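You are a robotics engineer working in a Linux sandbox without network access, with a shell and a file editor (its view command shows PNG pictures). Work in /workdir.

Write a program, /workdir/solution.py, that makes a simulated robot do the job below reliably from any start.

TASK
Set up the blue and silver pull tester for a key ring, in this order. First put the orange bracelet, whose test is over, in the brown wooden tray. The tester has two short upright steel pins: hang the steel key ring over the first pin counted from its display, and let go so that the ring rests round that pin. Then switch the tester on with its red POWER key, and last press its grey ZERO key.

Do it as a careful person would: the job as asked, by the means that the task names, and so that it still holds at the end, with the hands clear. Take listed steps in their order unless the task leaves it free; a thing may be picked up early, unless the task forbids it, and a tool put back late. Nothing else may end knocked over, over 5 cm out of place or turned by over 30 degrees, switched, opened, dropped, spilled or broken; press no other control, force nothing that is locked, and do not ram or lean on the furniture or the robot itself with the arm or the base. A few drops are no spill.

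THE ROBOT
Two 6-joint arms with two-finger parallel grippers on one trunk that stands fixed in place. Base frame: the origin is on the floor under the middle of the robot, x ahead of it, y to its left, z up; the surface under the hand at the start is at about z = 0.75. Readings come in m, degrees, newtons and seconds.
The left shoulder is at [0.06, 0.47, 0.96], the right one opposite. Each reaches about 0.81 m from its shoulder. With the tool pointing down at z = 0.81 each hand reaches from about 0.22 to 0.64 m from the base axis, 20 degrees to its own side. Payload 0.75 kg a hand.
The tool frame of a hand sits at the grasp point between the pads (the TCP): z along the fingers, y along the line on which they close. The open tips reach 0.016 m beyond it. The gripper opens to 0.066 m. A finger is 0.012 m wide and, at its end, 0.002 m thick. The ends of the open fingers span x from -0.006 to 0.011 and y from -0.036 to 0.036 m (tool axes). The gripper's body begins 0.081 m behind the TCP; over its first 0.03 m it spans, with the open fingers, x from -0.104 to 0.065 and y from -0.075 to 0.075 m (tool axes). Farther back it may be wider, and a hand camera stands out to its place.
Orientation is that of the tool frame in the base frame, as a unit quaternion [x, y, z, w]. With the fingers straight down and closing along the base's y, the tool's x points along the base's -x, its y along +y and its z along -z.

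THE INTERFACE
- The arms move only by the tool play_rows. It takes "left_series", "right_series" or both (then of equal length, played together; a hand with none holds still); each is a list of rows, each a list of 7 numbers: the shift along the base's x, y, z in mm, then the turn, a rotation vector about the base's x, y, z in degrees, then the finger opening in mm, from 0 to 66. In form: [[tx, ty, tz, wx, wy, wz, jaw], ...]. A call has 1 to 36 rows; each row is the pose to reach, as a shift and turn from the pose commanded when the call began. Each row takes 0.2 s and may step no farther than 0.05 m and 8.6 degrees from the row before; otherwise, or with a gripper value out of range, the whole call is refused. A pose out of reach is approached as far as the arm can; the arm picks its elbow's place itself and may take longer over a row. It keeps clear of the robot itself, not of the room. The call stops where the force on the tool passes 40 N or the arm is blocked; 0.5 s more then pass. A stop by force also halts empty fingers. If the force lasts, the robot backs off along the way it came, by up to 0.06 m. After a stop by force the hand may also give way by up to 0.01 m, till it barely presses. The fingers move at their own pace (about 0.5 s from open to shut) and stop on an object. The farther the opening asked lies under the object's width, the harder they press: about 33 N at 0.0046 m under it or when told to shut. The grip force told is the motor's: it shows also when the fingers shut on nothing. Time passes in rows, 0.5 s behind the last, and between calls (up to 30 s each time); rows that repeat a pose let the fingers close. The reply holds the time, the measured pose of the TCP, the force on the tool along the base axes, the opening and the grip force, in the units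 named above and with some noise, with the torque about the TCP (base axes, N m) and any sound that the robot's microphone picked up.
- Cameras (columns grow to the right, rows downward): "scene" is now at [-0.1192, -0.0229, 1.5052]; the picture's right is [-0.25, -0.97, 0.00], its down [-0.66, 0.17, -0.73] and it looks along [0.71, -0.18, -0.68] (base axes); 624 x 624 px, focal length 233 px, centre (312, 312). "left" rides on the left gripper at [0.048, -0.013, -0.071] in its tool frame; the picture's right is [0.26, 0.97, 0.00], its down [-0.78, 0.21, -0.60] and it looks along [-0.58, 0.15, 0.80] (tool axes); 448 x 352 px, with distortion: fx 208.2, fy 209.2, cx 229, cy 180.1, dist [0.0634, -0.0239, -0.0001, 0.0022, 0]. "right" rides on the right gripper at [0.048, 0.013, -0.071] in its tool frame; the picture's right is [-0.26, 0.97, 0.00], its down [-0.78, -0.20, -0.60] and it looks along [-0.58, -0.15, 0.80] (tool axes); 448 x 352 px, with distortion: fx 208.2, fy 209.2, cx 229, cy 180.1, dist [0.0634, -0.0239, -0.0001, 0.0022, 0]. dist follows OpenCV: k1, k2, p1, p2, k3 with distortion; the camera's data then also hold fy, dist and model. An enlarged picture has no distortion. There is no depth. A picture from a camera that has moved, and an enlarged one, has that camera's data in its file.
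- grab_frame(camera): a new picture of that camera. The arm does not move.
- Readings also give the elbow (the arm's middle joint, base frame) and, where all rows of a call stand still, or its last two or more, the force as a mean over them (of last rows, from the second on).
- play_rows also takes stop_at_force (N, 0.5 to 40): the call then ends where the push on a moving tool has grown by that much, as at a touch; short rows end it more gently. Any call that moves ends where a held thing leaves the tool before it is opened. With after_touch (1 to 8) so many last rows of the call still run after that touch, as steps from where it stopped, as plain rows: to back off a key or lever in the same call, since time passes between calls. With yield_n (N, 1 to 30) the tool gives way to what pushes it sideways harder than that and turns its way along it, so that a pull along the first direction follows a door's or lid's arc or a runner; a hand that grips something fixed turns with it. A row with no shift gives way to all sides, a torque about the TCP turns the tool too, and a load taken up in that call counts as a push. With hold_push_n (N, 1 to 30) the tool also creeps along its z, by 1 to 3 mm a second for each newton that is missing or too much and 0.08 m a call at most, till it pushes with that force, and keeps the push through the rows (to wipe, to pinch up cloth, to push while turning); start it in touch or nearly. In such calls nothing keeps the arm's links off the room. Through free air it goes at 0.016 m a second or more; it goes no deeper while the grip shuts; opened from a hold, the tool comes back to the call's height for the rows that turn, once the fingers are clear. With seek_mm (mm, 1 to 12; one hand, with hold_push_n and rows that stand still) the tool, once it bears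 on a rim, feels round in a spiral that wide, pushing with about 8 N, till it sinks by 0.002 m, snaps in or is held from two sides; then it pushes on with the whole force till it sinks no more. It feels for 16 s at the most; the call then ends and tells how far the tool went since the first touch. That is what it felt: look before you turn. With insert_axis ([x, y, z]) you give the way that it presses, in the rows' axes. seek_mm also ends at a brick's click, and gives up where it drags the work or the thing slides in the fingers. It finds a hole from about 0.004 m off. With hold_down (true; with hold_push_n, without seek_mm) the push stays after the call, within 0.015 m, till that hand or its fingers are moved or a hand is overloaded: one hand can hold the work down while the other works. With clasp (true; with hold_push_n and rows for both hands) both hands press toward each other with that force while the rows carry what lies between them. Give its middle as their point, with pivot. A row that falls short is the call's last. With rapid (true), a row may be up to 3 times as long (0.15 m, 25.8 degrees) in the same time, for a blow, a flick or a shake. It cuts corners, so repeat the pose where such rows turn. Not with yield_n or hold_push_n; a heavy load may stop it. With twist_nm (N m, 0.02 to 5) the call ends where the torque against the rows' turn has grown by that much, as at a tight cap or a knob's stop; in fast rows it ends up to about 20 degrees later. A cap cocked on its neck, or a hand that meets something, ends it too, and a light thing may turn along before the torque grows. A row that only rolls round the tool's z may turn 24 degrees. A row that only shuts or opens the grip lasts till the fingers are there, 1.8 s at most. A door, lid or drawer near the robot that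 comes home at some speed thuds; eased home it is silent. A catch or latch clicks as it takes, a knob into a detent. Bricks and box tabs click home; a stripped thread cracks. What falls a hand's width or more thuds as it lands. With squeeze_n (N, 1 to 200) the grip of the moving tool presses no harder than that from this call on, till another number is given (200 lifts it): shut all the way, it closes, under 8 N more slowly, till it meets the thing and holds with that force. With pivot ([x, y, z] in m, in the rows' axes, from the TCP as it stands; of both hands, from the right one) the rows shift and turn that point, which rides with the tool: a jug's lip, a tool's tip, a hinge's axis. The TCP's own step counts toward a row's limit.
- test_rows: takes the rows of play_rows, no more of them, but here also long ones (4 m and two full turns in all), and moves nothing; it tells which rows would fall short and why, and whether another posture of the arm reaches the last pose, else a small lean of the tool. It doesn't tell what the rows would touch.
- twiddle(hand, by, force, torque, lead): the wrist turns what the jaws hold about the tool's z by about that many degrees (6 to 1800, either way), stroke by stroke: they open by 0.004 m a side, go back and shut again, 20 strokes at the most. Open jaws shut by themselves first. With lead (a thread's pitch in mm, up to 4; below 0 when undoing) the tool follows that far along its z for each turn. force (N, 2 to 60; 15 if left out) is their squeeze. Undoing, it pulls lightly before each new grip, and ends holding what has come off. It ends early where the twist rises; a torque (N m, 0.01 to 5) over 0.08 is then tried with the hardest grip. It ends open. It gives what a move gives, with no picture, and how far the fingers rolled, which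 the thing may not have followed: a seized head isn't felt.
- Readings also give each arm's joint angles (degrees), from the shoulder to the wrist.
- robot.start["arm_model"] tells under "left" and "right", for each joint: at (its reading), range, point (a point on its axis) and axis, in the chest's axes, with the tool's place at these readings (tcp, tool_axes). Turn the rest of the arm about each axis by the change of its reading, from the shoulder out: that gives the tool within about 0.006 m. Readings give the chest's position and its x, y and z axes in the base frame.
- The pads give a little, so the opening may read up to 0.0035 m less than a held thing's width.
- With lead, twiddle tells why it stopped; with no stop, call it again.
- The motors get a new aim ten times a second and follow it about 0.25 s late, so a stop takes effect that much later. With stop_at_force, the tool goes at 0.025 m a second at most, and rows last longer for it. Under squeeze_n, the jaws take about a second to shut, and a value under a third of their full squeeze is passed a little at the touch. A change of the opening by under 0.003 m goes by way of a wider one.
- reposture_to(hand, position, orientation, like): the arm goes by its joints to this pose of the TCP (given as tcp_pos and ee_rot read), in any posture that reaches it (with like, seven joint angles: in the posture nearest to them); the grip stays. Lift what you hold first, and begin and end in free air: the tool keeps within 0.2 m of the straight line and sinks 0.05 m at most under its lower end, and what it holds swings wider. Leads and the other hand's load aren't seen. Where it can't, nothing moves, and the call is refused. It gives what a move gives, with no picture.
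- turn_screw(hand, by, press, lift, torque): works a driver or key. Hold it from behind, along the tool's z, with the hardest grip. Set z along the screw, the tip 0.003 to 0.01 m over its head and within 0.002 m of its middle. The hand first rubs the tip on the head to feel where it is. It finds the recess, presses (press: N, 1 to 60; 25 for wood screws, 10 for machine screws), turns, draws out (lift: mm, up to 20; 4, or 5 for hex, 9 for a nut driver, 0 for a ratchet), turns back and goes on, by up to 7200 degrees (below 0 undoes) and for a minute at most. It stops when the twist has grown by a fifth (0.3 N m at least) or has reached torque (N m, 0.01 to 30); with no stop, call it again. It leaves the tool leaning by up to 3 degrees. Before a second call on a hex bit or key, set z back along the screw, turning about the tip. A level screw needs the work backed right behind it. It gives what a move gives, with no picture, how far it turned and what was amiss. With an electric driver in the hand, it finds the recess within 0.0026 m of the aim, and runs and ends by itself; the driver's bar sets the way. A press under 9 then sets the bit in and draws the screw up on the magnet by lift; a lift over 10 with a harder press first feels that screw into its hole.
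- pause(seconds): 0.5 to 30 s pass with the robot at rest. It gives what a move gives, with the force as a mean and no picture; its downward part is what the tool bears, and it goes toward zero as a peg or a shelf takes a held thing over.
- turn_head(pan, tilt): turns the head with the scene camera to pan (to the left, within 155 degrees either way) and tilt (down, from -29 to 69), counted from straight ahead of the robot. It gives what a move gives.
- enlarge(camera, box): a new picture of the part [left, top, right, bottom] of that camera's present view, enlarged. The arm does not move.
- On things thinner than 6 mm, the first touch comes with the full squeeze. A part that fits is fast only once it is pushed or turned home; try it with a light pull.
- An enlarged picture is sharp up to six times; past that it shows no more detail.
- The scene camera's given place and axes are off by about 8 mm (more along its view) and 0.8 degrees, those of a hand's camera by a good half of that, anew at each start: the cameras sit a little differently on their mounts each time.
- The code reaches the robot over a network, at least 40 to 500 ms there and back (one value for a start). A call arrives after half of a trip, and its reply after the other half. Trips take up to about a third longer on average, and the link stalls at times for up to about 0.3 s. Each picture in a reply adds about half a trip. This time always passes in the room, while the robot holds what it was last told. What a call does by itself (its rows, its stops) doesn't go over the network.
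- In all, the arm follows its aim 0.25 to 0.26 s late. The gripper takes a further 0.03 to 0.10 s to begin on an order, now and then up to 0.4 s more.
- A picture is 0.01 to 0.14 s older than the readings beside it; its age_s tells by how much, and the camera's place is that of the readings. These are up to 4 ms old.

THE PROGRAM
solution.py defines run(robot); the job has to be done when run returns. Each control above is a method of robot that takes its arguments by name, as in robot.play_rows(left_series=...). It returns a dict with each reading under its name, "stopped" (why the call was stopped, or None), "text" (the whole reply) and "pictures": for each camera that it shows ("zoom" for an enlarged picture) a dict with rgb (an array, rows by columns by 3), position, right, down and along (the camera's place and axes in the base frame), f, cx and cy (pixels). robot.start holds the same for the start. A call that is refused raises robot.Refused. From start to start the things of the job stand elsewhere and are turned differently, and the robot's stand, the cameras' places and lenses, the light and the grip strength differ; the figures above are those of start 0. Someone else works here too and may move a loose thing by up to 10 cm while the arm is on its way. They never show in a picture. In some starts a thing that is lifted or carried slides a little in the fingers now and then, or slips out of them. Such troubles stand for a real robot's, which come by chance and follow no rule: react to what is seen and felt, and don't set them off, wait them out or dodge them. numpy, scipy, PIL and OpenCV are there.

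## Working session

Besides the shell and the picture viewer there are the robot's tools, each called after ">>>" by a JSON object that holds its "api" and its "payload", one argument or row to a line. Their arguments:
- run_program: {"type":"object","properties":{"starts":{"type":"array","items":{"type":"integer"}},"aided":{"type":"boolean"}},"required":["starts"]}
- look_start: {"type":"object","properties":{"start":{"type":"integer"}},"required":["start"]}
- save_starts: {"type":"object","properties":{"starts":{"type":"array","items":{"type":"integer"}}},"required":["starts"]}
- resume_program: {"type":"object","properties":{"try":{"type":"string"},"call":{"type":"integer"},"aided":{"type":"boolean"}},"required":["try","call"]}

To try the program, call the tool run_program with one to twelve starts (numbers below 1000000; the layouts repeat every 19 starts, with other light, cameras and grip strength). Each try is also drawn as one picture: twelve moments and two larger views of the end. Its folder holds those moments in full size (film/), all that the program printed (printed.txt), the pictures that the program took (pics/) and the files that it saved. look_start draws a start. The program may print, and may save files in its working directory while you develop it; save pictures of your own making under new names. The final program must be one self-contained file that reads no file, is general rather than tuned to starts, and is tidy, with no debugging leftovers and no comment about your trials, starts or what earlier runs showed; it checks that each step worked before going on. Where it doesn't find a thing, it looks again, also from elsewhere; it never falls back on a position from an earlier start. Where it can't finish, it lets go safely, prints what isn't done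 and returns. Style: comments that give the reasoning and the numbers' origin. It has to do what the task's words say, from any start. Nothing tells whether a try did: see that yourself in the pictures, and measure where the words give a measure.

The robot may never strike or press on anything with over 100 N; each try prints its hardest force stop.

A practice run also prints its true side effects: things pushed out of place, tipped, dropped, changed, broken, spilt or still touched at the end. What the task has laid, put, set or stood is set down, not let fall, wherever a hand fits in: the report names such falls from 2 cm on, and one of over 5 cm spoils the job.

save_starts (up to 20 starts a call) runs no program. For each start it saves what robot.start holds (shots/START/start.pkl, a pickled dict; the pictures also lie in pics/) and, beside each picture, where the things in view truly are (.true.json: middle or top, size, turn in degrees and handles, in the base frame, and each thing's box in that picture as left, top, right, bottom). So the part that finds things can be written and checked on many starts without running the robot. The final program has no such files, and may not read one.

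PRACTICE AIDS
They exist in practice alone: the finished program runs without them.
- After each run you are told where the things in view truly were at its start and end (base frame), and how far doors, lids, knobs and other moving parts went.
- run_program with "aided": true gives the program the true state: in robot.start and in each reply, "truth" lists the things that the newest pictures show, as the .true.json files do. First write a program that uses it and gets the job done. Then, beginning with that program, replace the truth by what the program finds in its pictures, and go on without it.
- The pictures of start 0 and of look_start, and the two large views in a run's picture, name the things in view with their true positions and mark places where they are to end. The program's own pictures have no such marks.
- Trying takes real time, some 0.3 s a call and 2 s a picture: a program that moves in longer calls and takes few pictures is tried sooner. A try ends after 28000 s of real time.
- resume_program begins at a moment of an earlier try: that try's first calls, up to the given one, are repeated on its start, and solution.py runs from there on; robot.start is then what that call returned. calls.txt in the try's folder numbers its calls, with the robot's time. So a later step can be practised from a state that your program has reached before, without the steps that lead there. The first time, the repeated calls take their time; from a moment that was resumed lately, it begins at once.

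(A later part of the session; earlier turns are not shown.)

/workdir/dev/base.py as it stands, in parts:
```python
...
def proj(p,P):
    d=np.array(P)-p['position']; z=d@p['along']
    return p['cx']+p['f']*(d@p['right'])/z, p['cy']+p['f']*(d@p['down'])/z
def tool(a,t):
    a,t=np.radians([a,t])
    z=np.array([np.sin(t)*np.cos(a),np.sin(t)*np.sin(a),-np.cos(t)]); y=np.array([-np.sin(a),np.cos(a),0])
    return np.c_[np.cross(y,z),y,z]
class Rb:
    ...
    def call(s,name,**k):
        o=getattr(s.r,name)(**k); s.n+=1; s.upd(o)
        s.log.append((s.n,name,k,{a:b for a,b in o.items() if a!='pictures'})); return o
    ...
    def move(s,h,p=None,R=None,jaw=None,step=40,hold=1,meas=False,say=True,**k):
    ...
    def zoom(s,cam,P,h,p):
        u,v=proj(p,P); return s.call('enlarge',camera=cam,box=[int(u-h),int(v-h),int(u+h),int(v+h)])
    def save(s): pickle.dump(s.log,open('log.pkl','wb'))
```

View /workdir/pics/m1.png

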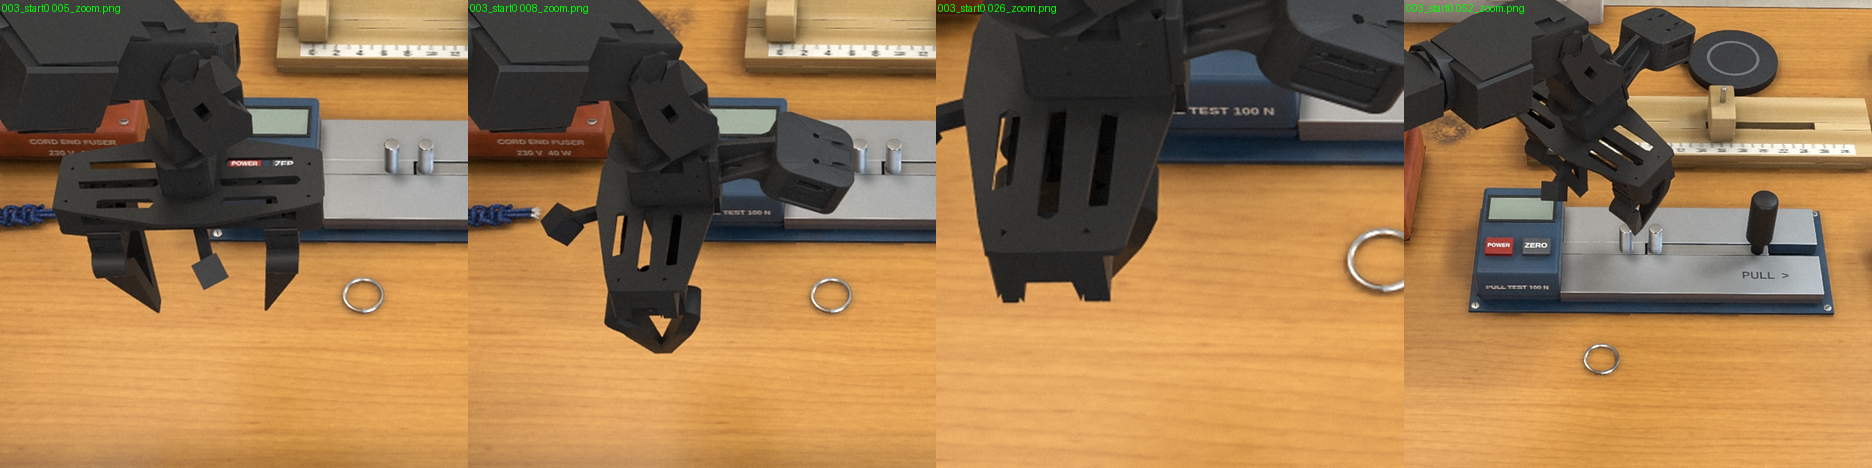

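View /workdir/pics/m.png

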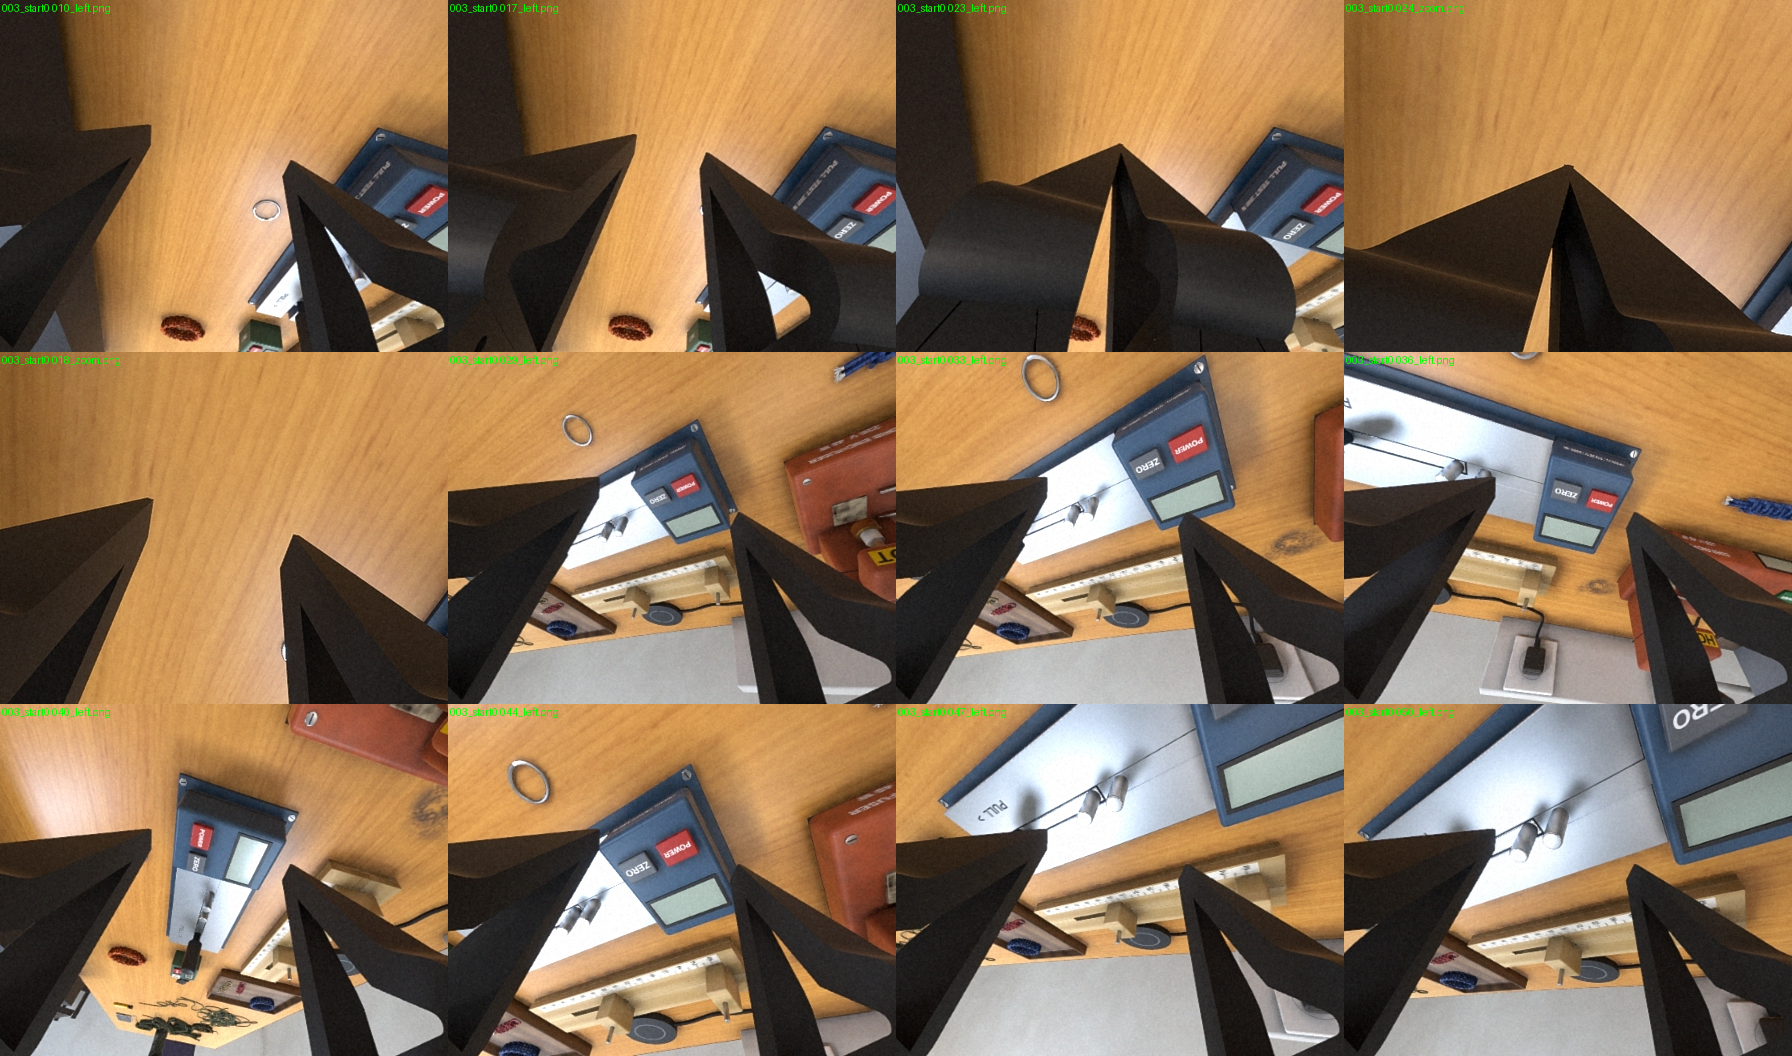

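```bash
cd /workdir; cat > dev/util.py <<'E'
import json,numpy as np,cv2,pickle,glob
from PIL import Image
def load(f):
    f=f.replace('.png','').replace('.json','')
    p=json.load(open(f+'.json'))
    for k in('position','right','down','along'): p[k]=np.array(p[k])
    p['rgb']=np.array(Image.open(f+'.png').convert('RGB')); p['file']=f
    return p
def back(p,u,v,z):
    d=p['along']+p['right']*(u-p['cx'])/p['f']+p['down']*(v-p['cy'])/p['f']
    return p['position']+d*(z-p['position'][2])/d[2]
def sheet(ims,cols,out='pics/m.png',labels=None):
    h=max(i.shape[0] for i in ims);w=max(i.shape[1] for i in ims);rows=(len(ims)+cols-1)//cols
    W=np.zeros((h*rows,w*cols,3),np.uint8)
    for i,im in enumerate(ims):
        if im.ndim==2: im=np.dstack([im]*3)
        W[h*(i//cols):h*(i//cols)+im.shape[0],w*(i%cols):w*(i%cols)+im.shape[1]]=im
        if labels: cv2.putText(W,str(labels[i]),(w*(i%cols)+2,h*(i//cols)+12),0,0.4,(0,255,0),1)
    Image.fromarray(W).save(out)
E
python3 - <<'E'
import sys; sys.path.insert(0,'dev')
from util import *
np.set_printoptions(suppress=True,precision=1)
p=load('runs/002_start0/pics/008_zoom')
o=back(p,782.5-624,973-624,0.8)-np.array([-0.024,0.107,0.8]); print(o*1000)
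def B(n,z,*pts): print(n,[((back(p,u-624,v-624,z)-o)*1000)[:2] for u,v in pts])
B('power',0.8,(744,953),(822,953),(821,993),(743,993))
B('zero',0.8,(847,953),(925,953),(924,994),(846,994))
B('lcd',0.796,(759,840),(933,842),(932,903),(753,901))
B('bezel',0.796,(750,833),(942,835),(941,909),(743,907))
B('cons',0.795,(741,814),(960,816),(952,1045),(718,1043))
B('silver',0.768,(965,868),(953,1102),(1134,997),(1000,997),(1000,966))
B('base',0.753,(698,1154),(953,1127))
for z in(0.79,0.794,0.798):B('pin',z,(1134,927),(1216,927),(1115,927),(1153,927))
p=load('runs/002_start0/pics/004_zoom')
def B(n,z,*pts): print(n,[((back(p,u,v,z)-o)*1000)[:2] for u,v in pts])
B('base',0.753,(60,410),(547,414),(526,279))
B('silver',0.768,(534,391),(518,277))
B('knob',0.825,(455,263))
E
```

```text
[462.8   9.6  -0. ]
power [array([-16.1, 119.5]), array([-16. ,  95.5]), array([-31.8,  94.6]), array([-31.9, 118.4])]
zero [array([-16. ,  87.8]), array([-16. ,  63.8]), array([-32.2,  63.2]), array([-32.2,  87. ])]
lcd [array([ 34.1, 119.6]), array([33.4, 64. ]), array([ 7.7, 63. ]), array([  8.5, 119.3])]
bezel [array([ 37.1, 122.8]), array([36.4, 61.2]), array([ 5.2, 60.1]), array([  6. , 122.2])]
cons [array([ 46.2, 126.6]), array([45.5, 55.9]), array([-48. ,  54.3]), array([-47.3, 125.1])]
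silver [array([46.9, 55.8]), array([-49.3,  55.4]), array([-7.6, -0.3]), array([-7.6, 42.3]), array([ 5.1, 42.8])]
base [array([-58.5, 135.3]), array([-48. ,  56.3])]
pin [array([ 3. , -0.4]), array([  3. , -26.2]), array([3. , 5.6]), array([ 3. , -6.4])]
pin [array([-0.4, -0.5]), array([ -0.3, -26.1]), array([-0.4,  5.5]), array([-0.4, -6.4])]
pin [array([-3.7, -0.5]), array([ -3.7, -26. ]), array([-3.8,  5.4]), array([-3.7, -6.4])]
base [array([-57.8, 135.1]), array([ -60.6, -180.4]), array([  55.2, -179.1])]
silver [array([ -53.2, -170.7]), array([  43.9, -170.3])]
knob [array([   5.8, -118.8])]
```

```bash
cd /workdir; cat dev/base.py > solution.py; cat >> solution.py <<'E'
def run(robot):
    r=Rb(robot)
    pin=np.array(r.T['tester pins']['top'])+[0,0.015,0]
    r.move('right',[0.33,-0.5,1.08],say=False)
    P=np.array([0.30,pin[1]+0.15,0.85])
    r.move('left',P,tool(-45,10),say=False)
    r.call('enlarge',camera='left',box=[113,105,188,164])
    r.call('enlarge',camera='left',box=[253,140,328,199])
    for d,a,t in (([-0.06,0.12,0.14],-45,10),([-0.06,0.06,0.12],0,10),([0,0.15,0.12],-90,10),([-0.03,0.1,0.08],-45,0),([0,0,0.10],-45,20),([0,0,0.065],-45,15),([0,0,0.10],-45,15),([-0.12,0.1,0.1],-45,10),([-0.12,0.1,0.03],-45,10),([-0.12,0.1,0.1],-45,10),([-0.12,0.1,0.1],-20,10),([-0.12,0.1,0.1],-45,10),([-0.12,0.1,0.1],-45,-8),([-0.12,0.1,0.1],-45,25)):
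        r.move('left',pin+d,tool(a,t),hold=2,say=False)
        o=r.call('enlarge',camera='left',box=[0,0,448,352])
    r.move('left',P,tool(-45,10),say=False)
    for ax in ([.7,-.7,0],[.7,.7,0],[0,0,1]):
        for s in (4,8,12,20,16,12,8,4,0):
            r.move('left',P+np.array(ax)*s/1000,say=False)
    for z in (0.80,0.78,0.772,0.768,0.764,0.760,0.756,0.752,0.748,0.744,0.75,0.756,0.762,0.768,0.774,0.78):
        r.move('left',[P[0],P[1],z],jaw=45)
    r.save()
E
```

```text
(no output)
```

>>> {"api": "run_program", "payload": {
  "starts": [0,4,15],
  "aided": true
}}

```text
start 0: the program ran to its end; ended at 87 s after 76 calls; force stops 1, the hardest at 48 N; side effects: none; picture: runs/004_start0/film.png
truly, at the start (base frame, m): orange bracelet middle [0.328, -0.331, 0.759], turned -5.0 degrees; wooden tray top [0.665, -0.38, 0.754], turned -90.0 degrees; large key ring middle [0.367, 0.013, 0.752], turned 179.0 degrees; tester pins top [0.475, -0.02, 0.768], turned -90.0 degrees; tester power key middle [0.451, 0.102, 0.798], slid to -0.0 (shut 0.0, open 0.002); tester zero key middle [0.451, 0.07, 0.798], slid to -0.0 (shut 0.0, open 0.002); tester slide middle [0.475, -0.103, 0.789], slid to -0.0 (shut 0.0, open 0.045); counter clear key middle [0.456, -0.264, 0.787], slid to -0.0 (shut 0.0, open 0.002); counter add key middle [0.456, -0.296, 0.787], slid to -0.0 (shut 0.0, open 0.002); tally counter middle [0.47, -0.28, 0.767], turned -90.0 degrees; fuser plunger middle [0.55, 0.23, 0.886], slid to -0.0 (shut 0.0, open 0.022); jig slider middle [0.635, -0.1, 0.783], slid to 0.0 (shut 0.0, open 0.08); blue zip pull middle [0.435, 0.288, 0.754], turned -85.0 degrees; black buckle middle [0.478, -0.416, 0.754], turned -20.0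 degrees; bracelet jig middle [0.635, -0.08, 0.784], turned -90.0 degrees; cord end fuser middle [0.55, 0.3, 0.813], turned -90.0 degrees
truly, at the end (base frame, m): orange bracelet middle [0.328, -0.331, 0.759], turned -5.0 degrees; wooden tray top [0.665, -0.38, 0.754], turned -90.0 degrees; large key ring middle [0.367, 0.013, 0.752], turned 179.0 degrees; tester pins top [0.475, -0.02, 0.768], turned -90.0 degrees; tester power key middle [0.451, 0.102, 0.798], slid to -0.0 (shut 0.0, open 0.002); tester zero key middle [0.451, 0.07, 0.798], slid to -0.0 (shut 0.0, open 0.002); blue zip pull middle [0.435, 0.288, 0.754], turned -85.0 degrees; fuser plunger middle [0.55, 0.23, 0.886], slid to -0.0 (shut 0.0, open 0.022); cord end fuser middle [0.55, 0.3, 0.813], turned -90.0 degrees; tester slide middle [0.475, -0.103, 0.789], slid to -0.0 (shut 0.0, open 0.045); black buckle tongue middle [0.472, -0.432, 0.754], turned -20.0 degrees; black buckle middle [0.478, -0.416, 0.754], turned -20.0 degrees; counter add key middle [0.456, -0.296, 0.787], slid to -0.0 (shut 0.0, open 0.002); counter clear key middle [0.456, -0.264, 0.787], slid to -0.0 (shut 0.0, open 0.002); bracelet jig middle [0.635, -0.08, 0.784], turned -90.0 degrees; tally counter middle [0.47, -0.28, 0.767], turned -90.0 degrees
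truly, parts that move: tester power key slides from 0 (shut) to 2 (open) mm: -0 at the start, -0 to -0 on the way, -0 at the end; tester zero key slides from 0 (shut) to 2 (open) mm: -0 at the start, -0 to -0 on the way, -0 at the end; tester slide slides from 0 (shut) to 45 (open) mm: -0 at the start, -0 to -0 on the way, -0 at the end; counter clear key slides from 0 (shut) to 2 (open) mm: -0 at the start, -0 to -0 on the way, -0 at the end; counter add key slides from 0 (shut) to 2 (open) mm: -0 at the start, -0 to -0 on the way, -0 at the end; fuser plunger slides from 0 (shut) to 22 (open) mm: -0 at the start, -0 to -0 on the way, -0 at the end; jig slider slides from 0 (shut) to 80 (open) mm: 0 at the start, 0 to 0 on the way, 0 at the end; fuser power key slides from 0 (shut) to 2 (open) mm: -0 at the start, -0 to -0 on the way, -0 at the end
61 left to [0.3   0.145 0.8  ] err [0.  1.3 8.7] [-0.9  0.3 -0.2] F [1.7, -2.6, 5.9] w 0.0449 0.2 None 
62 left to [0.3   0.145 0.78 ] err [-0.4  1.1  9.2] [-0.9  0.3 -0.1] F [3.5, -1.7, 6.7] w 0.0449 0.1 None 
63 left to [0.3   0.145 0.772] err [-0.3  1.   9.1] [-0.9  0.3 -0.2] F [3.0, -2.2, 6.4] w 0.0449 0.0 None 
64 left to [0.3   0.145 0.768] err [-0.8  1.6  8.3] [-0.9  0.3 -0.2] F [2.2, -3.2, 5.8] w 0.0449 0.1 None 
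65 left to [0.3   0.145 0.764] err [-1.   2.1  8.4] [-0.9  0.4 -0.2] F [2.8, -1.8, 5.7] w 0.0449 0.1 None 
66 left to [0.3   0.145 0.76 ] err [-1.   2.1  7.8] [-0.9  0.4 -0.2] F [0.4, 0.1, 5.7] w 0.0449 0.1 None 
67 left to [0.3   0.145 0.756] err [-0.8  2.  11.3] [-1.   0.3  0.2] F [1.7, -0.7, 16.2] w 0.0452 0.1 None 
68 left to [0.3   0.145 0.752] err [-0.6  2.  15.3] [-1.   0.2  0.3] F [-3.0, 4.9, 25.8] w 0.0452 0.6 None 
69 left to [0.3   0.145 0.748] err [-0.4  1.9 19.2] [-1.1  0.2  0.6] F [-5.9, 7.0, 36.1] w 0.0452 0.8 None 
70 left to [0.3   0.145 0.744] err [-0.6  2.  23.5] [-1.1  0.2  0.9] F [-1.6, 2.0, 3.7] w 0.0449 0.1 stopped in row 2 (left hand): the force on the tool passed its limit at 48 N (the readings are from after the stop); the commanded pose is now the measured one 
71 left to [0.3   0.145 0.75 ] err [-1.8  3.7 17.6] [-0.6  0.4  0.6] F [0.9, -2.4, -7.3] w 0.0452 0.0 None 
72 left to [0.3   0.145 0.756] err [-3.1  5.  13.8] [-0.   0.9  0.7] F [2.5, -5.4, -10.4] w 0.0449 0.0 None 
73 left to [0.3   0.145 0.762] err [-3.2  5.2 13. ] [-0.   0.9  0.8] F [1.7, -1.6, -10.8] w 0.0449 0.1 None 
74 left to [0.3   0.145 0.768] err [-3.7  5.6 13.1] [0.  1.  0.8] F [2.4, -3.1, -10.3] w 0.0449 0.1 None 
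75 left to [0.3   0.145 0.774] err [-4.   6.5 12.7] [0.2 1.  0.8] F [-0.4, -1.2, -9.0] w 0.0449 0.0 None 
76 left to [0.3   0.145 0.78 ] err [-3.9  6.4 12.1] [0.2 1.  0.8] F [0.1, -0.4, -9.6] w 0.0449 0.0 None

start 4: the program ran to its end; ended at 74 s after 76 calls; force stops 1, the hardest at 44 N; side effects: none; picture: runs/004_start4/film.png
truly, at the start (base frame, m): orange bracelet middle [0.354, -0.247, 0.759], turned 109.0 degrees; wooden tray top [0.665, -0.28, 0.754], turned -90.0 degrees; large key ring middle [0.242, 0.044, 0.752], turned -35.0 degrees; tester pins top [0.475, 0.08, 0.768], turned -90.0 degrees; tester power key middle [0.451, 0.202, 0.798], slid to -0.0 (shut 0.0, open 0.002); tester zero key middle [0.451, 0.17, 0.798], slid to -0.0 (shut 0.0, open 0.002); fuser plunger middle [0.55, 0.33, 0.886], slid to -0.0 (shut 0.0, open 0.022); blue zip pull middle [0.435, 0.388, 0.754], turned -85.0 degrees; tester slide middle [0.475, -0.003, 0.789], slid to -0.0 (shut 0.0, open 0.045); cord end fuser middle [0.55, 0.4, 0.813], turned -90.0 degrees; counter clear key middle [0.456, -0.164, 0.787], slid to -0.0 (shut 0.0, open 0.002); counter add key middle [0.456, -0.196, 0.787], slid to -0.0 (shut 0.0, open 0.002); fuser power key middle [0.52, 0.475, 0.792], slid to -0.0 (shut 0.0, open 0.002); tally counter middle [0.47, -0.18, 0.767], turned -90.0 degrees; bracelet jig middle [0.635, 0.02, 0.784], turned -90.0 degrees; jig slider middle [0.635, 0.0, 0.783], slid to 0.0 (shut 0.0, open 0.08)
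truly, at the end (base frame, m): orange bracelet middle [0.354, -0.247, 0.759], turned 109.0 degrees; wooden tray top [0.665, -0.28, 0.754], turned -90.0 degrees; tester pins top [0.475, 0.08, 0.768], turned -90.0 degrees; tester power key middle [0.451, 0.202, 0.798], slid to -0.0 (shut 0.0, open 0.002); tester zero key middle [0.451, 0.17, 0.798], slid to -0.0 (shut 0.0, open 0.002); blue zip pull middle [0.435, 0.388, 0.754], turned -85.0 degrees; fuser plunger middle [0.55, 0.33, 0.886], slid to -0.0 (shut 0.0, open 0.022); cord end fuser middle [0.55, 0.4, 0.813], turned -90.0 degrees; tester slide middle [0.475, -0.003, 0.789], slid to -0.0 (shut 0.0, open 0.045); fuser power key middle [0.52, 0.475, 0.792], slid to -0.0 (shut 0.0, open 0.002); length of olive paracord middle [0.428, -0.643, 0.752]; length of olive paracord middle [0.479, -0.605, 0.752]; length of olive paracord middle [0.416, -0.663, 0.752]; black buckle tongue middle [0.472, -0.332, 0.754], turned -20.0 degrees; length of olive paracord middle [0.537, -0.557, 0.752]; bracelet jig middle [0.635, 0.02, 0.784], turned -90.0 degrees
truly, parts that move: tester power key slides from 0 (shut) to 2 (open) mm: -0 at the start, -0 to -0 on the way, -0 at the end; tester zero key slides from 0 (shut) to 2 (open) mm: -0 at the start, -0 to -0 on the way, -0 at the end; fuser plunger slides from 0 (shut) to 22 (open) mm: -0 at the start, -0 to -0 on the way, -0 at the end; tester slide slides from 0 (shut) to 45 (open) mm: -0 at the start, -0 to -0 on the way, -0 at the end; counter clear key slides from 0 (shut) to 2 (open) mm: -0 at the start, -0 to -0 on the way, -0 at the end; counter add key slides from 0 (shut) to 2 (open) mm: -0 at the start, -0 to -0 on the way, -0 at the end; fuser power key slides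 from 0 (shut) to 2 (open) mm: -0 at the start, -0 to -0 on the way, -0 at the end; jig slider slides from 0 (shut) to 80 (open) mm: 0 at the start, 0 to 0 on the way, 0 at the end
61 left to [0.3   0.245 0.8  ] err [-0.3  1.5  6.3] [-0.6  0.2 -0. ] F [1.6, -1.3, 7.0] w 0.0449 0.2 None 
62 left to [0.3   0.245 0.78 ] err [-0.2  0.4  7.2] [-0.6  0.2  0.1] F [1.7, -1.1, 6.5] w 0.0449 0.0 None 
63 left to [0.3   0.245 0.772] err [-0.2  0.2  6.2] [-0.6  0.3 -0.2] F [0.4, -1.7, 5.8] w 0.0449 0.1 None 
64 left to [0.3   0.245 0.768] err [-0.1  0.   6.1] [-0.6  0.2 -0.1] F [0.5, -0.3, 6.1] w 0.0449 0.0 None 
65 left to [0.3   0.245 0.764] err [-0.3  0.   7. ] [-0.6  0.3 -0.2] F [0.1, -0.3, 6.6] w 0.0449 0.2 None 
66 left to [0.3   0.245 0.76 ] err [ 0.1 -0.1  8.1] [-0.6  0.2 -0.3] F [-0.8, 1.0, 12.9] w 0.0449 0.1 None 
67 left to [0.3   0.245 0.756] err [ 0.2 -0.3 12. ] [-0.6  0.1 -0.7] F [-4.9, 6.8, 30.2] w 0.0449 0.1 None 
68 left to [0.3   0.245 0.752] err [ 0.2 -0.2 16.2] [-0.6  0.  -0.9] F [-2.9, 3.2, 0.6] w 0.0449 0.1 stopped in row 2 (left hand): the force on the tool passed its limit at 44 N (the readings are from after the stop); the commanded pose is now the measured one 
69 left to [0.3   0.245 0.748] err [ 0.3 -0.5 20.2] [-0.7 -0.  -1.3] F [-1.8, 1.2, 11.6] w 0.0449 0.0 None 
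70 left to [0.3   0.245 0.744] err [ 0.5 -0.7 24.2] [-0.8 -0.  -1.8] F [-9.3, 8.8, 30.1] w 0.0452 0.8 None 
71 left to [0.3   0.245 0.75 ] err [ 0.4 -0.5 18.3] [-0.8 -0.  -1.5] F [-5.1, 5.5, 10.3] w 0.0452 0.6 None 
72 left to [0.3   0.245 0.756] err [-1.4  1.3 12.4] [-0.4  0.7 -0.8] F [0.6, -1.3, -7.6] w 0.0449 0.1 None 
73 left to [0.3   0.245 0.762] err [-2.7  2.4  9.2] [ 0.   1.  -0.7] F [-0.1, -1.5, -8.9] w 0.0449 0.1 None 
74 left to [0.3   0.245 0.768] err [-2.3  2.3 10.2] [-0.   0.9 -0.9] F [2.6, -1.7, -10.5] w 0.0449 0.1 None 
75 left to [0.3   0.245 0.774] err [-3.   3.   9.5] [ 0.   1.  -0.9] F [1.2, 0.0, -9.8] w 0.0449 0.1 None 
76 left to [0.3   0.245 0.78 ] err [-3.6  2.4  9.3] [ 0.2  1.1 -0.9] F [-0.4, 1.6, -10.0] w 0.0449 0.0 None

start 15: the program ran to its end; ended at 82 s after 76 calls; force stops 1, the hardest at 53 N; side effects: none; picture: runs/004_start15/film.png
truly, at the start (base frame, m): orange bracelet middle [0.315, -0.075, 0.759], turned -49.0 degrees; wooden tray top [0.665, -0.33, 0.754], turned -90.0 degrees; large key ring middle [0.331, 0.041, 0.752], turned 42.0 degrees; tester pins top [0.475, 0.03, 0.768], turned -90.0 degrees; tester power key middle [0.451, 0.152, 0.798], slid to -0.0 (shut 0.0, open 0.002); tester zero key middle [0.451, 0.12, 0.798], slid to -0.0 (shut 0.0, open 0.002); counter clear key middle [0.456, -0.214, 0.787], slid to -0.0 (shut 0.0, open 0.002); tester slide middle [0.475, -0.053, 0.789], slid to -0.0 (shut 0.0, open 0.045); counter add key middle [0.456, -0.246, 0.787], slid to -0.0 (shut 0.0, open 0.002); fuser plunger middle [0.55, 0.28, 0.886], slid to -0.0 (shut 0.0, open 0.022); tally counter middle [0.47, -0.23, 0.767], turned -90.0 degrees; blue zip pull middle [0.435, 0.338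, 0.754], turned -85.0 degrees
truly, at the end (base frame, m): orange bracelet middle [0.315, -0.075, 0.759], turned -49.0 degrees; wooden tray top [0.665, -0.33, 0.754], turned -90.0 degrees; large key ring middle [0.331, 0.041, 0.752], turned 42.0 degrees; tester pins top [0.475, 0.03, 0.768], turned -90.0 degrees; tester power key middle [0.451, 0.152, 0.798], slid to -0.0 (shut 0.0, open 0.002); tester zero key middle [0.451, 0.12, 0.798], slid to -0.0 (shut 0.0, open 0.002); blue zip pull middle [0.435, 0.338, 0.754], turned -85.0 degrees; fuser plunger middle [0.55, 0.28, 0.886], slid to -0.0 (shut 0.0, open 0.022); cord end fuser middle [0.55, 0.35, 0.813], turned -90.0 degrees; tester slide middle [0.475, -0.053, 0.789], slid to -0.0 (shut 0.0, open 0.045); fuser power key middle [0.52, 0.425, 0.792], slid to -0.0 (shut 0.0, open 0.002); black buckle tongue middle [0.472, -0.382, 0.754], turned -20.0 degrees; black buckle middle [0.478, -0.366, 0.754], turned -20.0 degrees; length of olive paracord middle [0.479, -0.655, 0.752]; length of olive paracord middle [0.428, -0.693, 0.752]; bracelet jig middle [0.635, -0.03, 0.784], turned -90.0 degrees
truly, parts that move: tester power key slides from 0 (shut) to 2 (open) mm: -0 at the start, -0 to -0 on the way, -0 at the end; tester zero key slides from 0 (shut) to 2 (open) mm: -0 at the start, -0 to -0 on the way, -0 at the end; counter clear key slides from 0 (shut) to 2 (open) mm: -0 at the start, -0 to -0 on the way, -0 at the end; tester slide slides from 0 (shut) to 45 (open) mm: -0 at the start, -0 to -0 on the way, -0 at the end; counter add key slides from 0 (shut) to 2 (open) mm: -0 at the start, -0 to -0 on the way, -0 at the end; fuser plunger slides from 0 (shut) to 22 (open) mm: -0 at the start, -0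 to -0 on the way, -0 at the end; fuser power key slides from 0 (shut) to 2 (open) mm: -0 at the start, -0 to -0 on the way, -0 at the end; jig slider slides from 0 (shut) to 80 (open) mm: 0 at the start, 0 to 0 on the way, 0 at the end
61 left to [0.3   0.195 0.8  ] err [-0.1  1.1  8.8] [-0.8  0.4 -0.1] F [4.1, -2.6, 7.4] w 0.0449 0.1 None 
62 left to [0.3   0.195 0.78 ] err [0.4 0.4 8.6] [-0.8  0.4 -0.1] F [3.6, -2.7, 6.8] w 0.0449 0.1 None 
63 left to [0.3   0.195 0.772] err [0.1 0.6 8.8] [-0.8  0.4 -0.1] F [3.0, -2.8, 7.2] w 0.0449 0.1 None 
64 left to [0.3   0.195 0.768] err [0.  0.6 8.5] [-0.7  0.5 -0.1] F [2.1, -3.3, 6.2] w 0.0449 0.1 None 
65 left to [0.3   0.195 0.764] err [-0.2  0.7  8.4] [-0.7  0.5 -0.1] F [1.9, -2.4, 7.1] w 0.0449 0.2 None 
66 left to [0.3   0.195 0.76 ] err [-0.4  1.   8. ] [-0.7  0.5 -0.1] F [1.4, -3.0, 6.2] w 0.0449 0.0 None 
67 left to [0.3   0.195 0.756] err [-0.3  0.9 11.1] [-0.8  0.4 -0.1] F [-0.9, 1.9, 20.2] w 0.0451 0.1 None 
68 left to [0.3   0.195 0.752] err [-0.1  0.9 15.1] [-0.9  0.4  0.2] F [-5.5, 4.7, 31.6] w 0.0451 0.8 None 
69 left to [0.3   0.195 0.748] err [-0.2  1.  19.1] [-1.   0.4  0.4] F [-3.9, 3.6, 0.7] w 0.0447 0.0 stopped in row 2 (left hand): the force on the tool passed its limit at 53 N (the readings are from after the stop); the commanded pose is now the measured one 
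70 left to [0.3   0.195 0.744] err [-0.2  1.  23.2] [-1.   0.5  0.3] F [-3.1, 3.4, 7.6] w 0.0449 0.1 None 
71 left to [0.3   0.195 0.75 ] err [-0.5  1.4 17.2] [-0.9  0.6  0.2] F [-0.4, 0.8, -3.6] w 0.0449 0.0 None 
72 left to [0.3   0.195 0.756] err [-2.   3.1 11.4] [-0.3  0.9  0.1] F [3.0, -4.9, -11.6] w 0.0449 0.1 None 
73 left to [0.3   0.195 0.762] err [-2.3  3.3 10.4] [-0.3  1.1  0.1] F [3.2, -4.9, -11.3] w 0.0449 0.1 None 
74 left to [0.3   0.195 0.768] err [-2.3  3.4 10.4] [-0.3  1.1  0.1] F [2.6, -4.8, -11.8] w 0.0449 0.0 None 
75 left to [0.3   0.195 0.774] err [-2.9  4.3  9.8] [-0.1  1.1  0.1] F [0.9, -1.8, -11.5] w 0.0449 0.2 None 
76 left to [0.3   0.195 0.78 ] err [-3.5  5.   9.7] [-0.1  1.2  0.1] F [-0.2, 0.1, -10.6] w 0.0449 0.1 None
```

```bash
cd /workdir; cat > dev/kin.py <<'E'
import numpy as np
from scipy.spatial.transform import Rotation as Rot
class Kin:
    def __init__(s,start,h):
        m=start['arm_model'][h]; c=np.array(start['chest position']); A=np.array(start['chest axes']).T
        s.use=[i for i,a in enumerate(m['axis']) if np.linalg.norm(a)>0.5]
        s.at=np.array(m['at'])[s.use]; s.pt=np.array(m['point'])[s.use]@A.T+c; s.ax=np.array(m['axis'])[s.use]@A.T
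        s.ax/=np.linalg.norm(s.ax,axis=1)[:,None]
        s.tcp=A@np.array(m['tcp'])+c; s.R=Rot.from_matrix(A@np.array(m['tool_axes']).T).as_matrix()
    def fk(s,q):
        R=np.eye(3);t=np.zeros(3);ax=[];pt=[]
        for a,p,d in zip(s.ax,s.pt,np.radians(q-s.at)):
            ax.append(R@a);pt.append(R@p+t)
            Q=Rot.from_rotvec(a*d).as_matrix(); t=t+R@(p-Q@p); R=R@Q
        P=R@s.tcp+t; ax=np.array(ax)
        return P,R@s.R,np.vstack([np.cross(ax,P-np.array(pt)).T,ax.T])
    def ik(s,p,R,q):
        q=np.array(q,float)
        for i in range(30):
            P,Q,J=s.fk(q); e=np.r_[p-P,Rot.from_matrix(R@Q.T).as_rotvec()]
            q+=np.degrees(np.linalg.solve(J.T@J+1e-6*np.eye(6),J.T@e))
            if abs(e).max()<1e-7:break
        return q
E
python3 - <<'E'
import sys; sys.path.insert(0,'dev')
from util import *; from kin import *
np.set_printoptions(suppress=True,precision=2,linewidth=200)
for s in (0,4):
    st=pickle.load(open(f'shots/{s}/start.pkl','rb')); K=Kin(st,'left')
    p=np.array(st['left_tcp_pos']); R=Rot.from_quat(st['left_ee_rot']).as_matrix(); q0=K.at
    for n,name,k,o in pickle.load(open(f'runs/004_start{s}/log.pkl','rb')):
        if 'left_series' in k and n<62:
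            r=np.array(k['left_series'][-1]); p=p+r[:3]/1000; R=Rot.from_rotvec(r[3:6],degrees=True).as_matrix()@R
            q=np.array(o['left_joint angles'])[K.use]; P,Q,J=K.fk(q)
            qm=K.ik(np.array(o['left_tcp_pos']),Rot.from_quat(o['left_ee_rot']).as_matrix(),q)
            qc=K.ik(p,R,q)
            if s==0 or n<34: print(n,'fk',((P-o['left_tcp_pos'])*1000).round(1),'dq',qm-q0,'lag',qc-qm); 
            q0=qm
E
python3 - <<'E'
import sys; sys.path.insert(0,'/workdir/dev')
from util import *
ims=[]
for s in (0,4,15):
    fs=sorted(glob.glob(f'/workdir/runs/004_start{s}/pics/*zoom.png'))
    ims+=[load(f)['rgb'] for f in fs[:2]]
sheet([(255*(i/255)**0.6).astype(np.uint8) for i in ims],4,'/workdir/pics/m.png')
E
```

```text
2 fk [-0.5 -0.1 -0.1] dq [ -6.67  -5.16  49.07  -1.17 -54.79 -50.98] lag [ 0.27  1.45  0.27 -1.37 -1.39  1.34]
5 fk [-0.4  0.2 -0.3] dq [ -9.38  11.5  -29.25   2.17  18.49 -10.53] lag [ 0.3   0.7  -0.57 -1.12 -0.69  0.85]
7 fk [-0.4 -0.4  0.1] dq [  7.34  11.78 -16.    -9.03   7.25  55.14] lag [ 0.29  1.55 -2.44 -0.47  1.32  0.52]
9 fk [-0.4 -0.2  0.4] dq [ -17.24   -2.27    3.92   17.27    0.7  -112.24] lag [ 0.19  0.06  0.36 -0.54 -1.91 -0.06]
11 fk [-0.3 -0.5 -0. ] dq [ 8.87  8.38 -7.64 -8.17  3.74 56.09] lag [ 0.58  0.77 -1.17 -1.19 -0.02  1.11]
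13 fk [-0.  -0.2  0.3] dq [  5.24   5.69 -12.12  -1.58 -13.08   5.83] lag [ 0.42  1.01 -1.81 -1.31 -0.03  0.94]
15 fk [-0.7 -0.7  0.1] dq [-0.06  6.72 -6.97  0.44  4.96 -0.05] lag [ 0.36  1.22 -2.47 -1.24  0.68  0.63]
17 fk [-0.8 -0.5  0.2] dq [-0.01 -0.06 -4.16  0.06  5.61 -0.08] lag [ 0.36 -0.29 -1.99 -1.25  0.32  0.6 ]
19 fk [-0.5 -0.2  0.5] dq [  2.69 -29.69  53.18  -0.08 -18.51   2.61] lag [ 0.81 -1.05 -0.39 -1.64 -0.45  1.77]
21 fk [ 0.1 -0.2  0.3] dq [  0.18   4.73   3.58  -0.18 -10.61   0.26] lag [ 0.63  1.53 -0.9  -1.76 -0.22  1.96]
23 fk [-0.2  0.2  0.1] dq [ 0.14 -4.86 -2.61 -0.05 10.25  0.24] lag [ 0.49 -0.93 -1.35 -1.42 -0.09  1.28]
25 fk [ 0.1 -0.   0.2] dq [ 1.94 -0.02 -1.46 -5.69  2.13 29.82] lag [ 0.35 -0.03 -1.37 -1.    0.17  1.02]
27 fk [-0.4  0.   0.2] dq [ -1.79  -0.09   0.29   5.55  -1.47 -29.49] lag [ 0.33 -0.82 -0.18 -1.28 -0.75  0.95]
29 fk [-0.3  0.  -0.2] dq [ -0.93   9.07 -18.24   2.2   25.47  -1.53] lag [ 0.36  1.11 -1.31 -0.96 -0.01  0.43]
31 fk [-0.5  0.  -0.1] dq [  1.48 -15.29  32.21  -5.96 -48.04   4.81] lag [ 0.7  -0.84 -0.3  -3.   -0.47  3.12]
33 fk [ 0.  -0.1 -0.1] dq [ 1.06 -3.56  5.79  3.22 11.99 -1.4 ] lag [ 0.73 -0.58 -0.24 -1.56 -0.28  1.86]
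34 fk [ 0.3 -0.1  0.4] dq [ 0.04 -0.05 -0.17  0.03  0.48  0.02] lag [ 0.59  0.06 -0.99 -1.54 -0.42  1.7 ]
35 fk [-0.2  0.4 -0.2] dq [ 0.01 -0.   -0.81 -0.07  0.3   0.16] lag [ 0.48  0.65 -1.12 -1.43 -0.38  1.41]
36 fk [-0.1 -0.3  0.3] dq [-0.05  0.02 -1.02  0.12  0.42 -0.29] lag [ 0.44  1.22 -1.04 -1.51 -0.45  1.57]
37 fk [-0.  -0.2  0.2] dq [-0.06  1.1  -1.92 -0.06  0.73 -0.02] lag [ 0.31  1.3  -1.03 -1.38 -0.46  1.34]
38 fk [-0.4 -0.  -0.7] dq [-0.04  0.   -0.05  0.01  0.05 -0.04] lag [ 0.44  0.71 -0.01 -1.42 -0.87  1.51]
39 fk [-0.1 -0.4  0.5] dq [-0.03 -0.    1.12  0.08 -0.35 -0.03] lag [ 0.56  0.12 -0.19 -1.54 -0.88  1.67]
40 fk [-0.2  0.1  0.2] dq [ 0.02  0.04  0.77  0.05 -0.3  -0.01] lag [ 0.64 -0.51 -0.02 -1.63 -0.93  1.81]
41 fk [-0.  -0.2  0.2] dq [ 0.01 -0.48  1.02 -0.05 -0.38 -0.05] lag [ 0.72 -0.62 -0.1  -1.62 -0.89  1.99]
42 fk [-0.4 -0.2  0.1] dq [ 0.07 -0.58  0.83 -0.02 -0.25  0.09] lag [ 0.75 -0.62 -0.   -1.64 -0.98  2.04]
43 fk [ 0.1 -0.   0.3] dq [-0.25 -0.05  0.18  0.04 -0.14 -0.17] lag [ 0.39 -0.66 -0.04 -1.53 -0.92  1.5 ]
44 fk [-0.1 -0.1 -0.1] dq [-0.66 -0.17  0.11  0.29 -0.   -0.86] lag [ 0.44 -0.58 -0.01 -1.66 -0.99  1.65]
45 fk [-0.6 -0.3  0.5] dq [-0.65  0.    0.1   0.14 -0.1  -0.74] lag [ 0.48 -0.66  0.02 -1.64 -0.95  1.67]
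46 fk [-0.2  0.   0.2] dq [-1.3  -0.26  0.43  0.51 -0.13 -1.65] lag [ 0.55 -0.55 -0.18 -1.83 -0.93  1.88]
47 fk [0.2 0.1 0. ] dq [ 0.38 -0.05  0.03 -0.08  0.02  0.44] lag [ 0.79 -0.43 -0.32 -1.91 -0.9   2.17]
48 fk [-0.3 -0.1  0.2] dq [ 0.58  0.05 -0.03 -0.13 -0.01  0.71] lag [ 0.82 -0.4  -0.41 -1.94 -0.83  2.18]
49 fk [-0.4 -0.   0.1] dq [ 0.7  -0.04  0.06 -0.25 -0.11  0.98] lag [ 0.73 -0.28 -0.6  -1.85 -0.65  1.92]
50 fk [-0.3  0.3 -0.4] dq [ 0.62 -0.02 -0.09 -0.13  0.11  0.71] lag [ 0.72 -0.17 -0.65 -1.87 -0.69  1.92]
51 fk [-0.3 -0.2 -0. ] dq [ 0.56  0.03 -0.07 -0.1   0.04  0.48] lag [ 0.77 -0.1  -0.72 -1.92 -0.66  2.16]
52 fk [-0.1 -0.2  0.3] dq [ 0.06 -0.08  0.04 -0.13  0.35  0.15] lag [ 0.71 -0.5  -0.99 -1.76 -0.31  1.97]
53 fk [-0.2 -0.1 -0.4] dq [-0.05 -0.23 -0.41  0.13  1.01 -0.1 ] lag [ 0.76 -0.73 -0.81 -1.86 -0.61  2.02]
54 fk [-0.1 -0.3  0.4] dq [-0.   -0.45 -0.1   0.01  0.55 -0.01] lag [ 0.76 -0.74 -0.96 -1.84 -0.46  1.99]
55 fk [-0.1 -0.1 -0.3] dq [ 0.02 -0.99 -0.61  0.01  1.6  -0.  ] lag [ 0.75 -0.65 -0.87 -1.79 -0.64  1.91]
56 fk [ 0.  -0.3  0.3] dq [ 0.02 -0.03 -0.09 -0.06 -0.4   0.01] lag [ 0.73 -0.17 -0.52 -1.76 -0.95  1.94]
57 fk [ 0.1 -0.5  0.4] dq [-0.01 -0.01  0.05 -0.01 -0.7   0.  ] lag [ 0.73  0.29 -0.31 -1.78 -0.95  1.98]
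58 fk [0.  0.2 0.1] dq [ 0.04  0.05 -0.05 -0.07 -0.51  0.04] lag [ 0.69  0.7  -0.01 -1.75 -1.15  1.98]
59 fk [-0.1 -0.6  0.4] dq [ 0.01 -0.06  0.27  0.03 -1.04  0.1 ] lag [ 0.69  1.22 -0.05 -1.81 -0.81  1.92]
60 fk [-0.5 -0.5 -0.4] dq [-0.08  0.23  0.22  0.16 -0.52 -0.19] lag [ 0.77  1.46 -0.05 -2.   -0.99  2.15]
61 fk [-0.  -0.3  0. ] dq [ 0.21  6.44  2.42 -0.82 -9.03  0.78] lag [ 0.56  1.58 -0.49 -1.71 -0.49  2.03]
2 fk [ 0.1 -0.4  0.2] dq [  1.47  -6.18  44.48   2.01 -48.55 -45.07] lag [ 0.47  1.01  0.55 -1.4  -1.85  1.59]
5 fk [-0.2 -0.2 -0.2] dq [ -7.67  11.34 -27.88   1.16  16.68  -7.67] lag [ 0.1   0.48 -0.63 -1.03 -0.11  0.57]
7 fk [-0.3 -0.4 -0.3] dq [  9.55   9.08 -10.08 -10.97   3.3   59.75] lag [ 0.18  0.91 -1.26 -0.37  0.71  0.4 ]
9 fk [0.4 0.  0.5] dq [ -20.04    2.36   -3.82   18.68    6.16 -118.08] lag [ 0.33 -0.18  0.46 -0.67 -1.56  0.3 ]
11 fk [0.4 0.  0.4] dq [10.91  4.81 -0.75 -9.83 -1.46 60.07] lag [ 0.32  0.98 -1.23 -1.06  0.22  0.59]
13 fk [ 0.  -0.6  0.5] dq [  6.05   2.45  -6.29   1.62 -15.43   4.6 ] lag [ 0.43  1.06 -1.13 -1.12 -0.65  1.27]
15 fk [-0.4 -0.4 -0.5] dq [ 0.09  5.38 -3.37 -0.52  2.47  0.4 ] lag [ 0.45  1.28 -1.76 -1.08  0.27  1.26]
17 fk [ 0.3  0.3 -0. ] dq [ 0.   -0.41 -2.29 -0.08  5.    0.2 ] lag [ 0.44 -1.16 -1.51 -1.07  0.14  1.18]
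19 fk [0.3 0.2 0. ] dq [  1.17 -23.82  36.95  -0.52  -9.37   1.21] lag [ 0.27 -1.07  0.45 -1.02 -0.68  1.09]
21 fk [-0.1 -0.7  0. ] dq [  0.61   6.46   3.97   0.06 -12.12   0.26] lag [-0.35  1.43 -0.39 -0.92 -0.65  0.62]
23 fk [-0.  -0.1  0.2] dq [-0.15 -6.82 -3.21 -0.13 12.06  0.09] lag [-0.2  -0.71 -0.32 -0.95 -0.62  0.74]
25 fk [-0.5 -0.2 -0.2] dq [ 1.9  -0.01 -0.16 -6.9   0.43 31.62] lag [ 0.17 -0.24 -0.86 -0.46  0.25  0.52]
27 fk [-0.  -0.3  0.2] dq [ -2.2   -0.12   0.13   6.62  -0.91 -31.58] lag [ 0.09 -0.58 -0.28 -0.67 -0.15  0.7 ]
29 fk [ 0.  -0.5  0.5] dq [  0.07   8.12 -14.98  -0.75  23.63   0.81] lag [ 0.34  1.07 -1.04 -0.74  0.18  0.68]
31 fk [ 0.4 -0.3  0.6] dq [ -0.79 -13.67  26.89   4.47 -44.56  -4.64] lag [ 0.47 -0.7   0.02 -2.19 -0.71  2.24]
33 fk [-0.3 -0.2 -0.3] dq [ 0.61 -3.63  5.17 -2.98 12.56  3.34] lag [ 0.34 -0.51  0.27 -1.35 -0.29  1.2 ]
```

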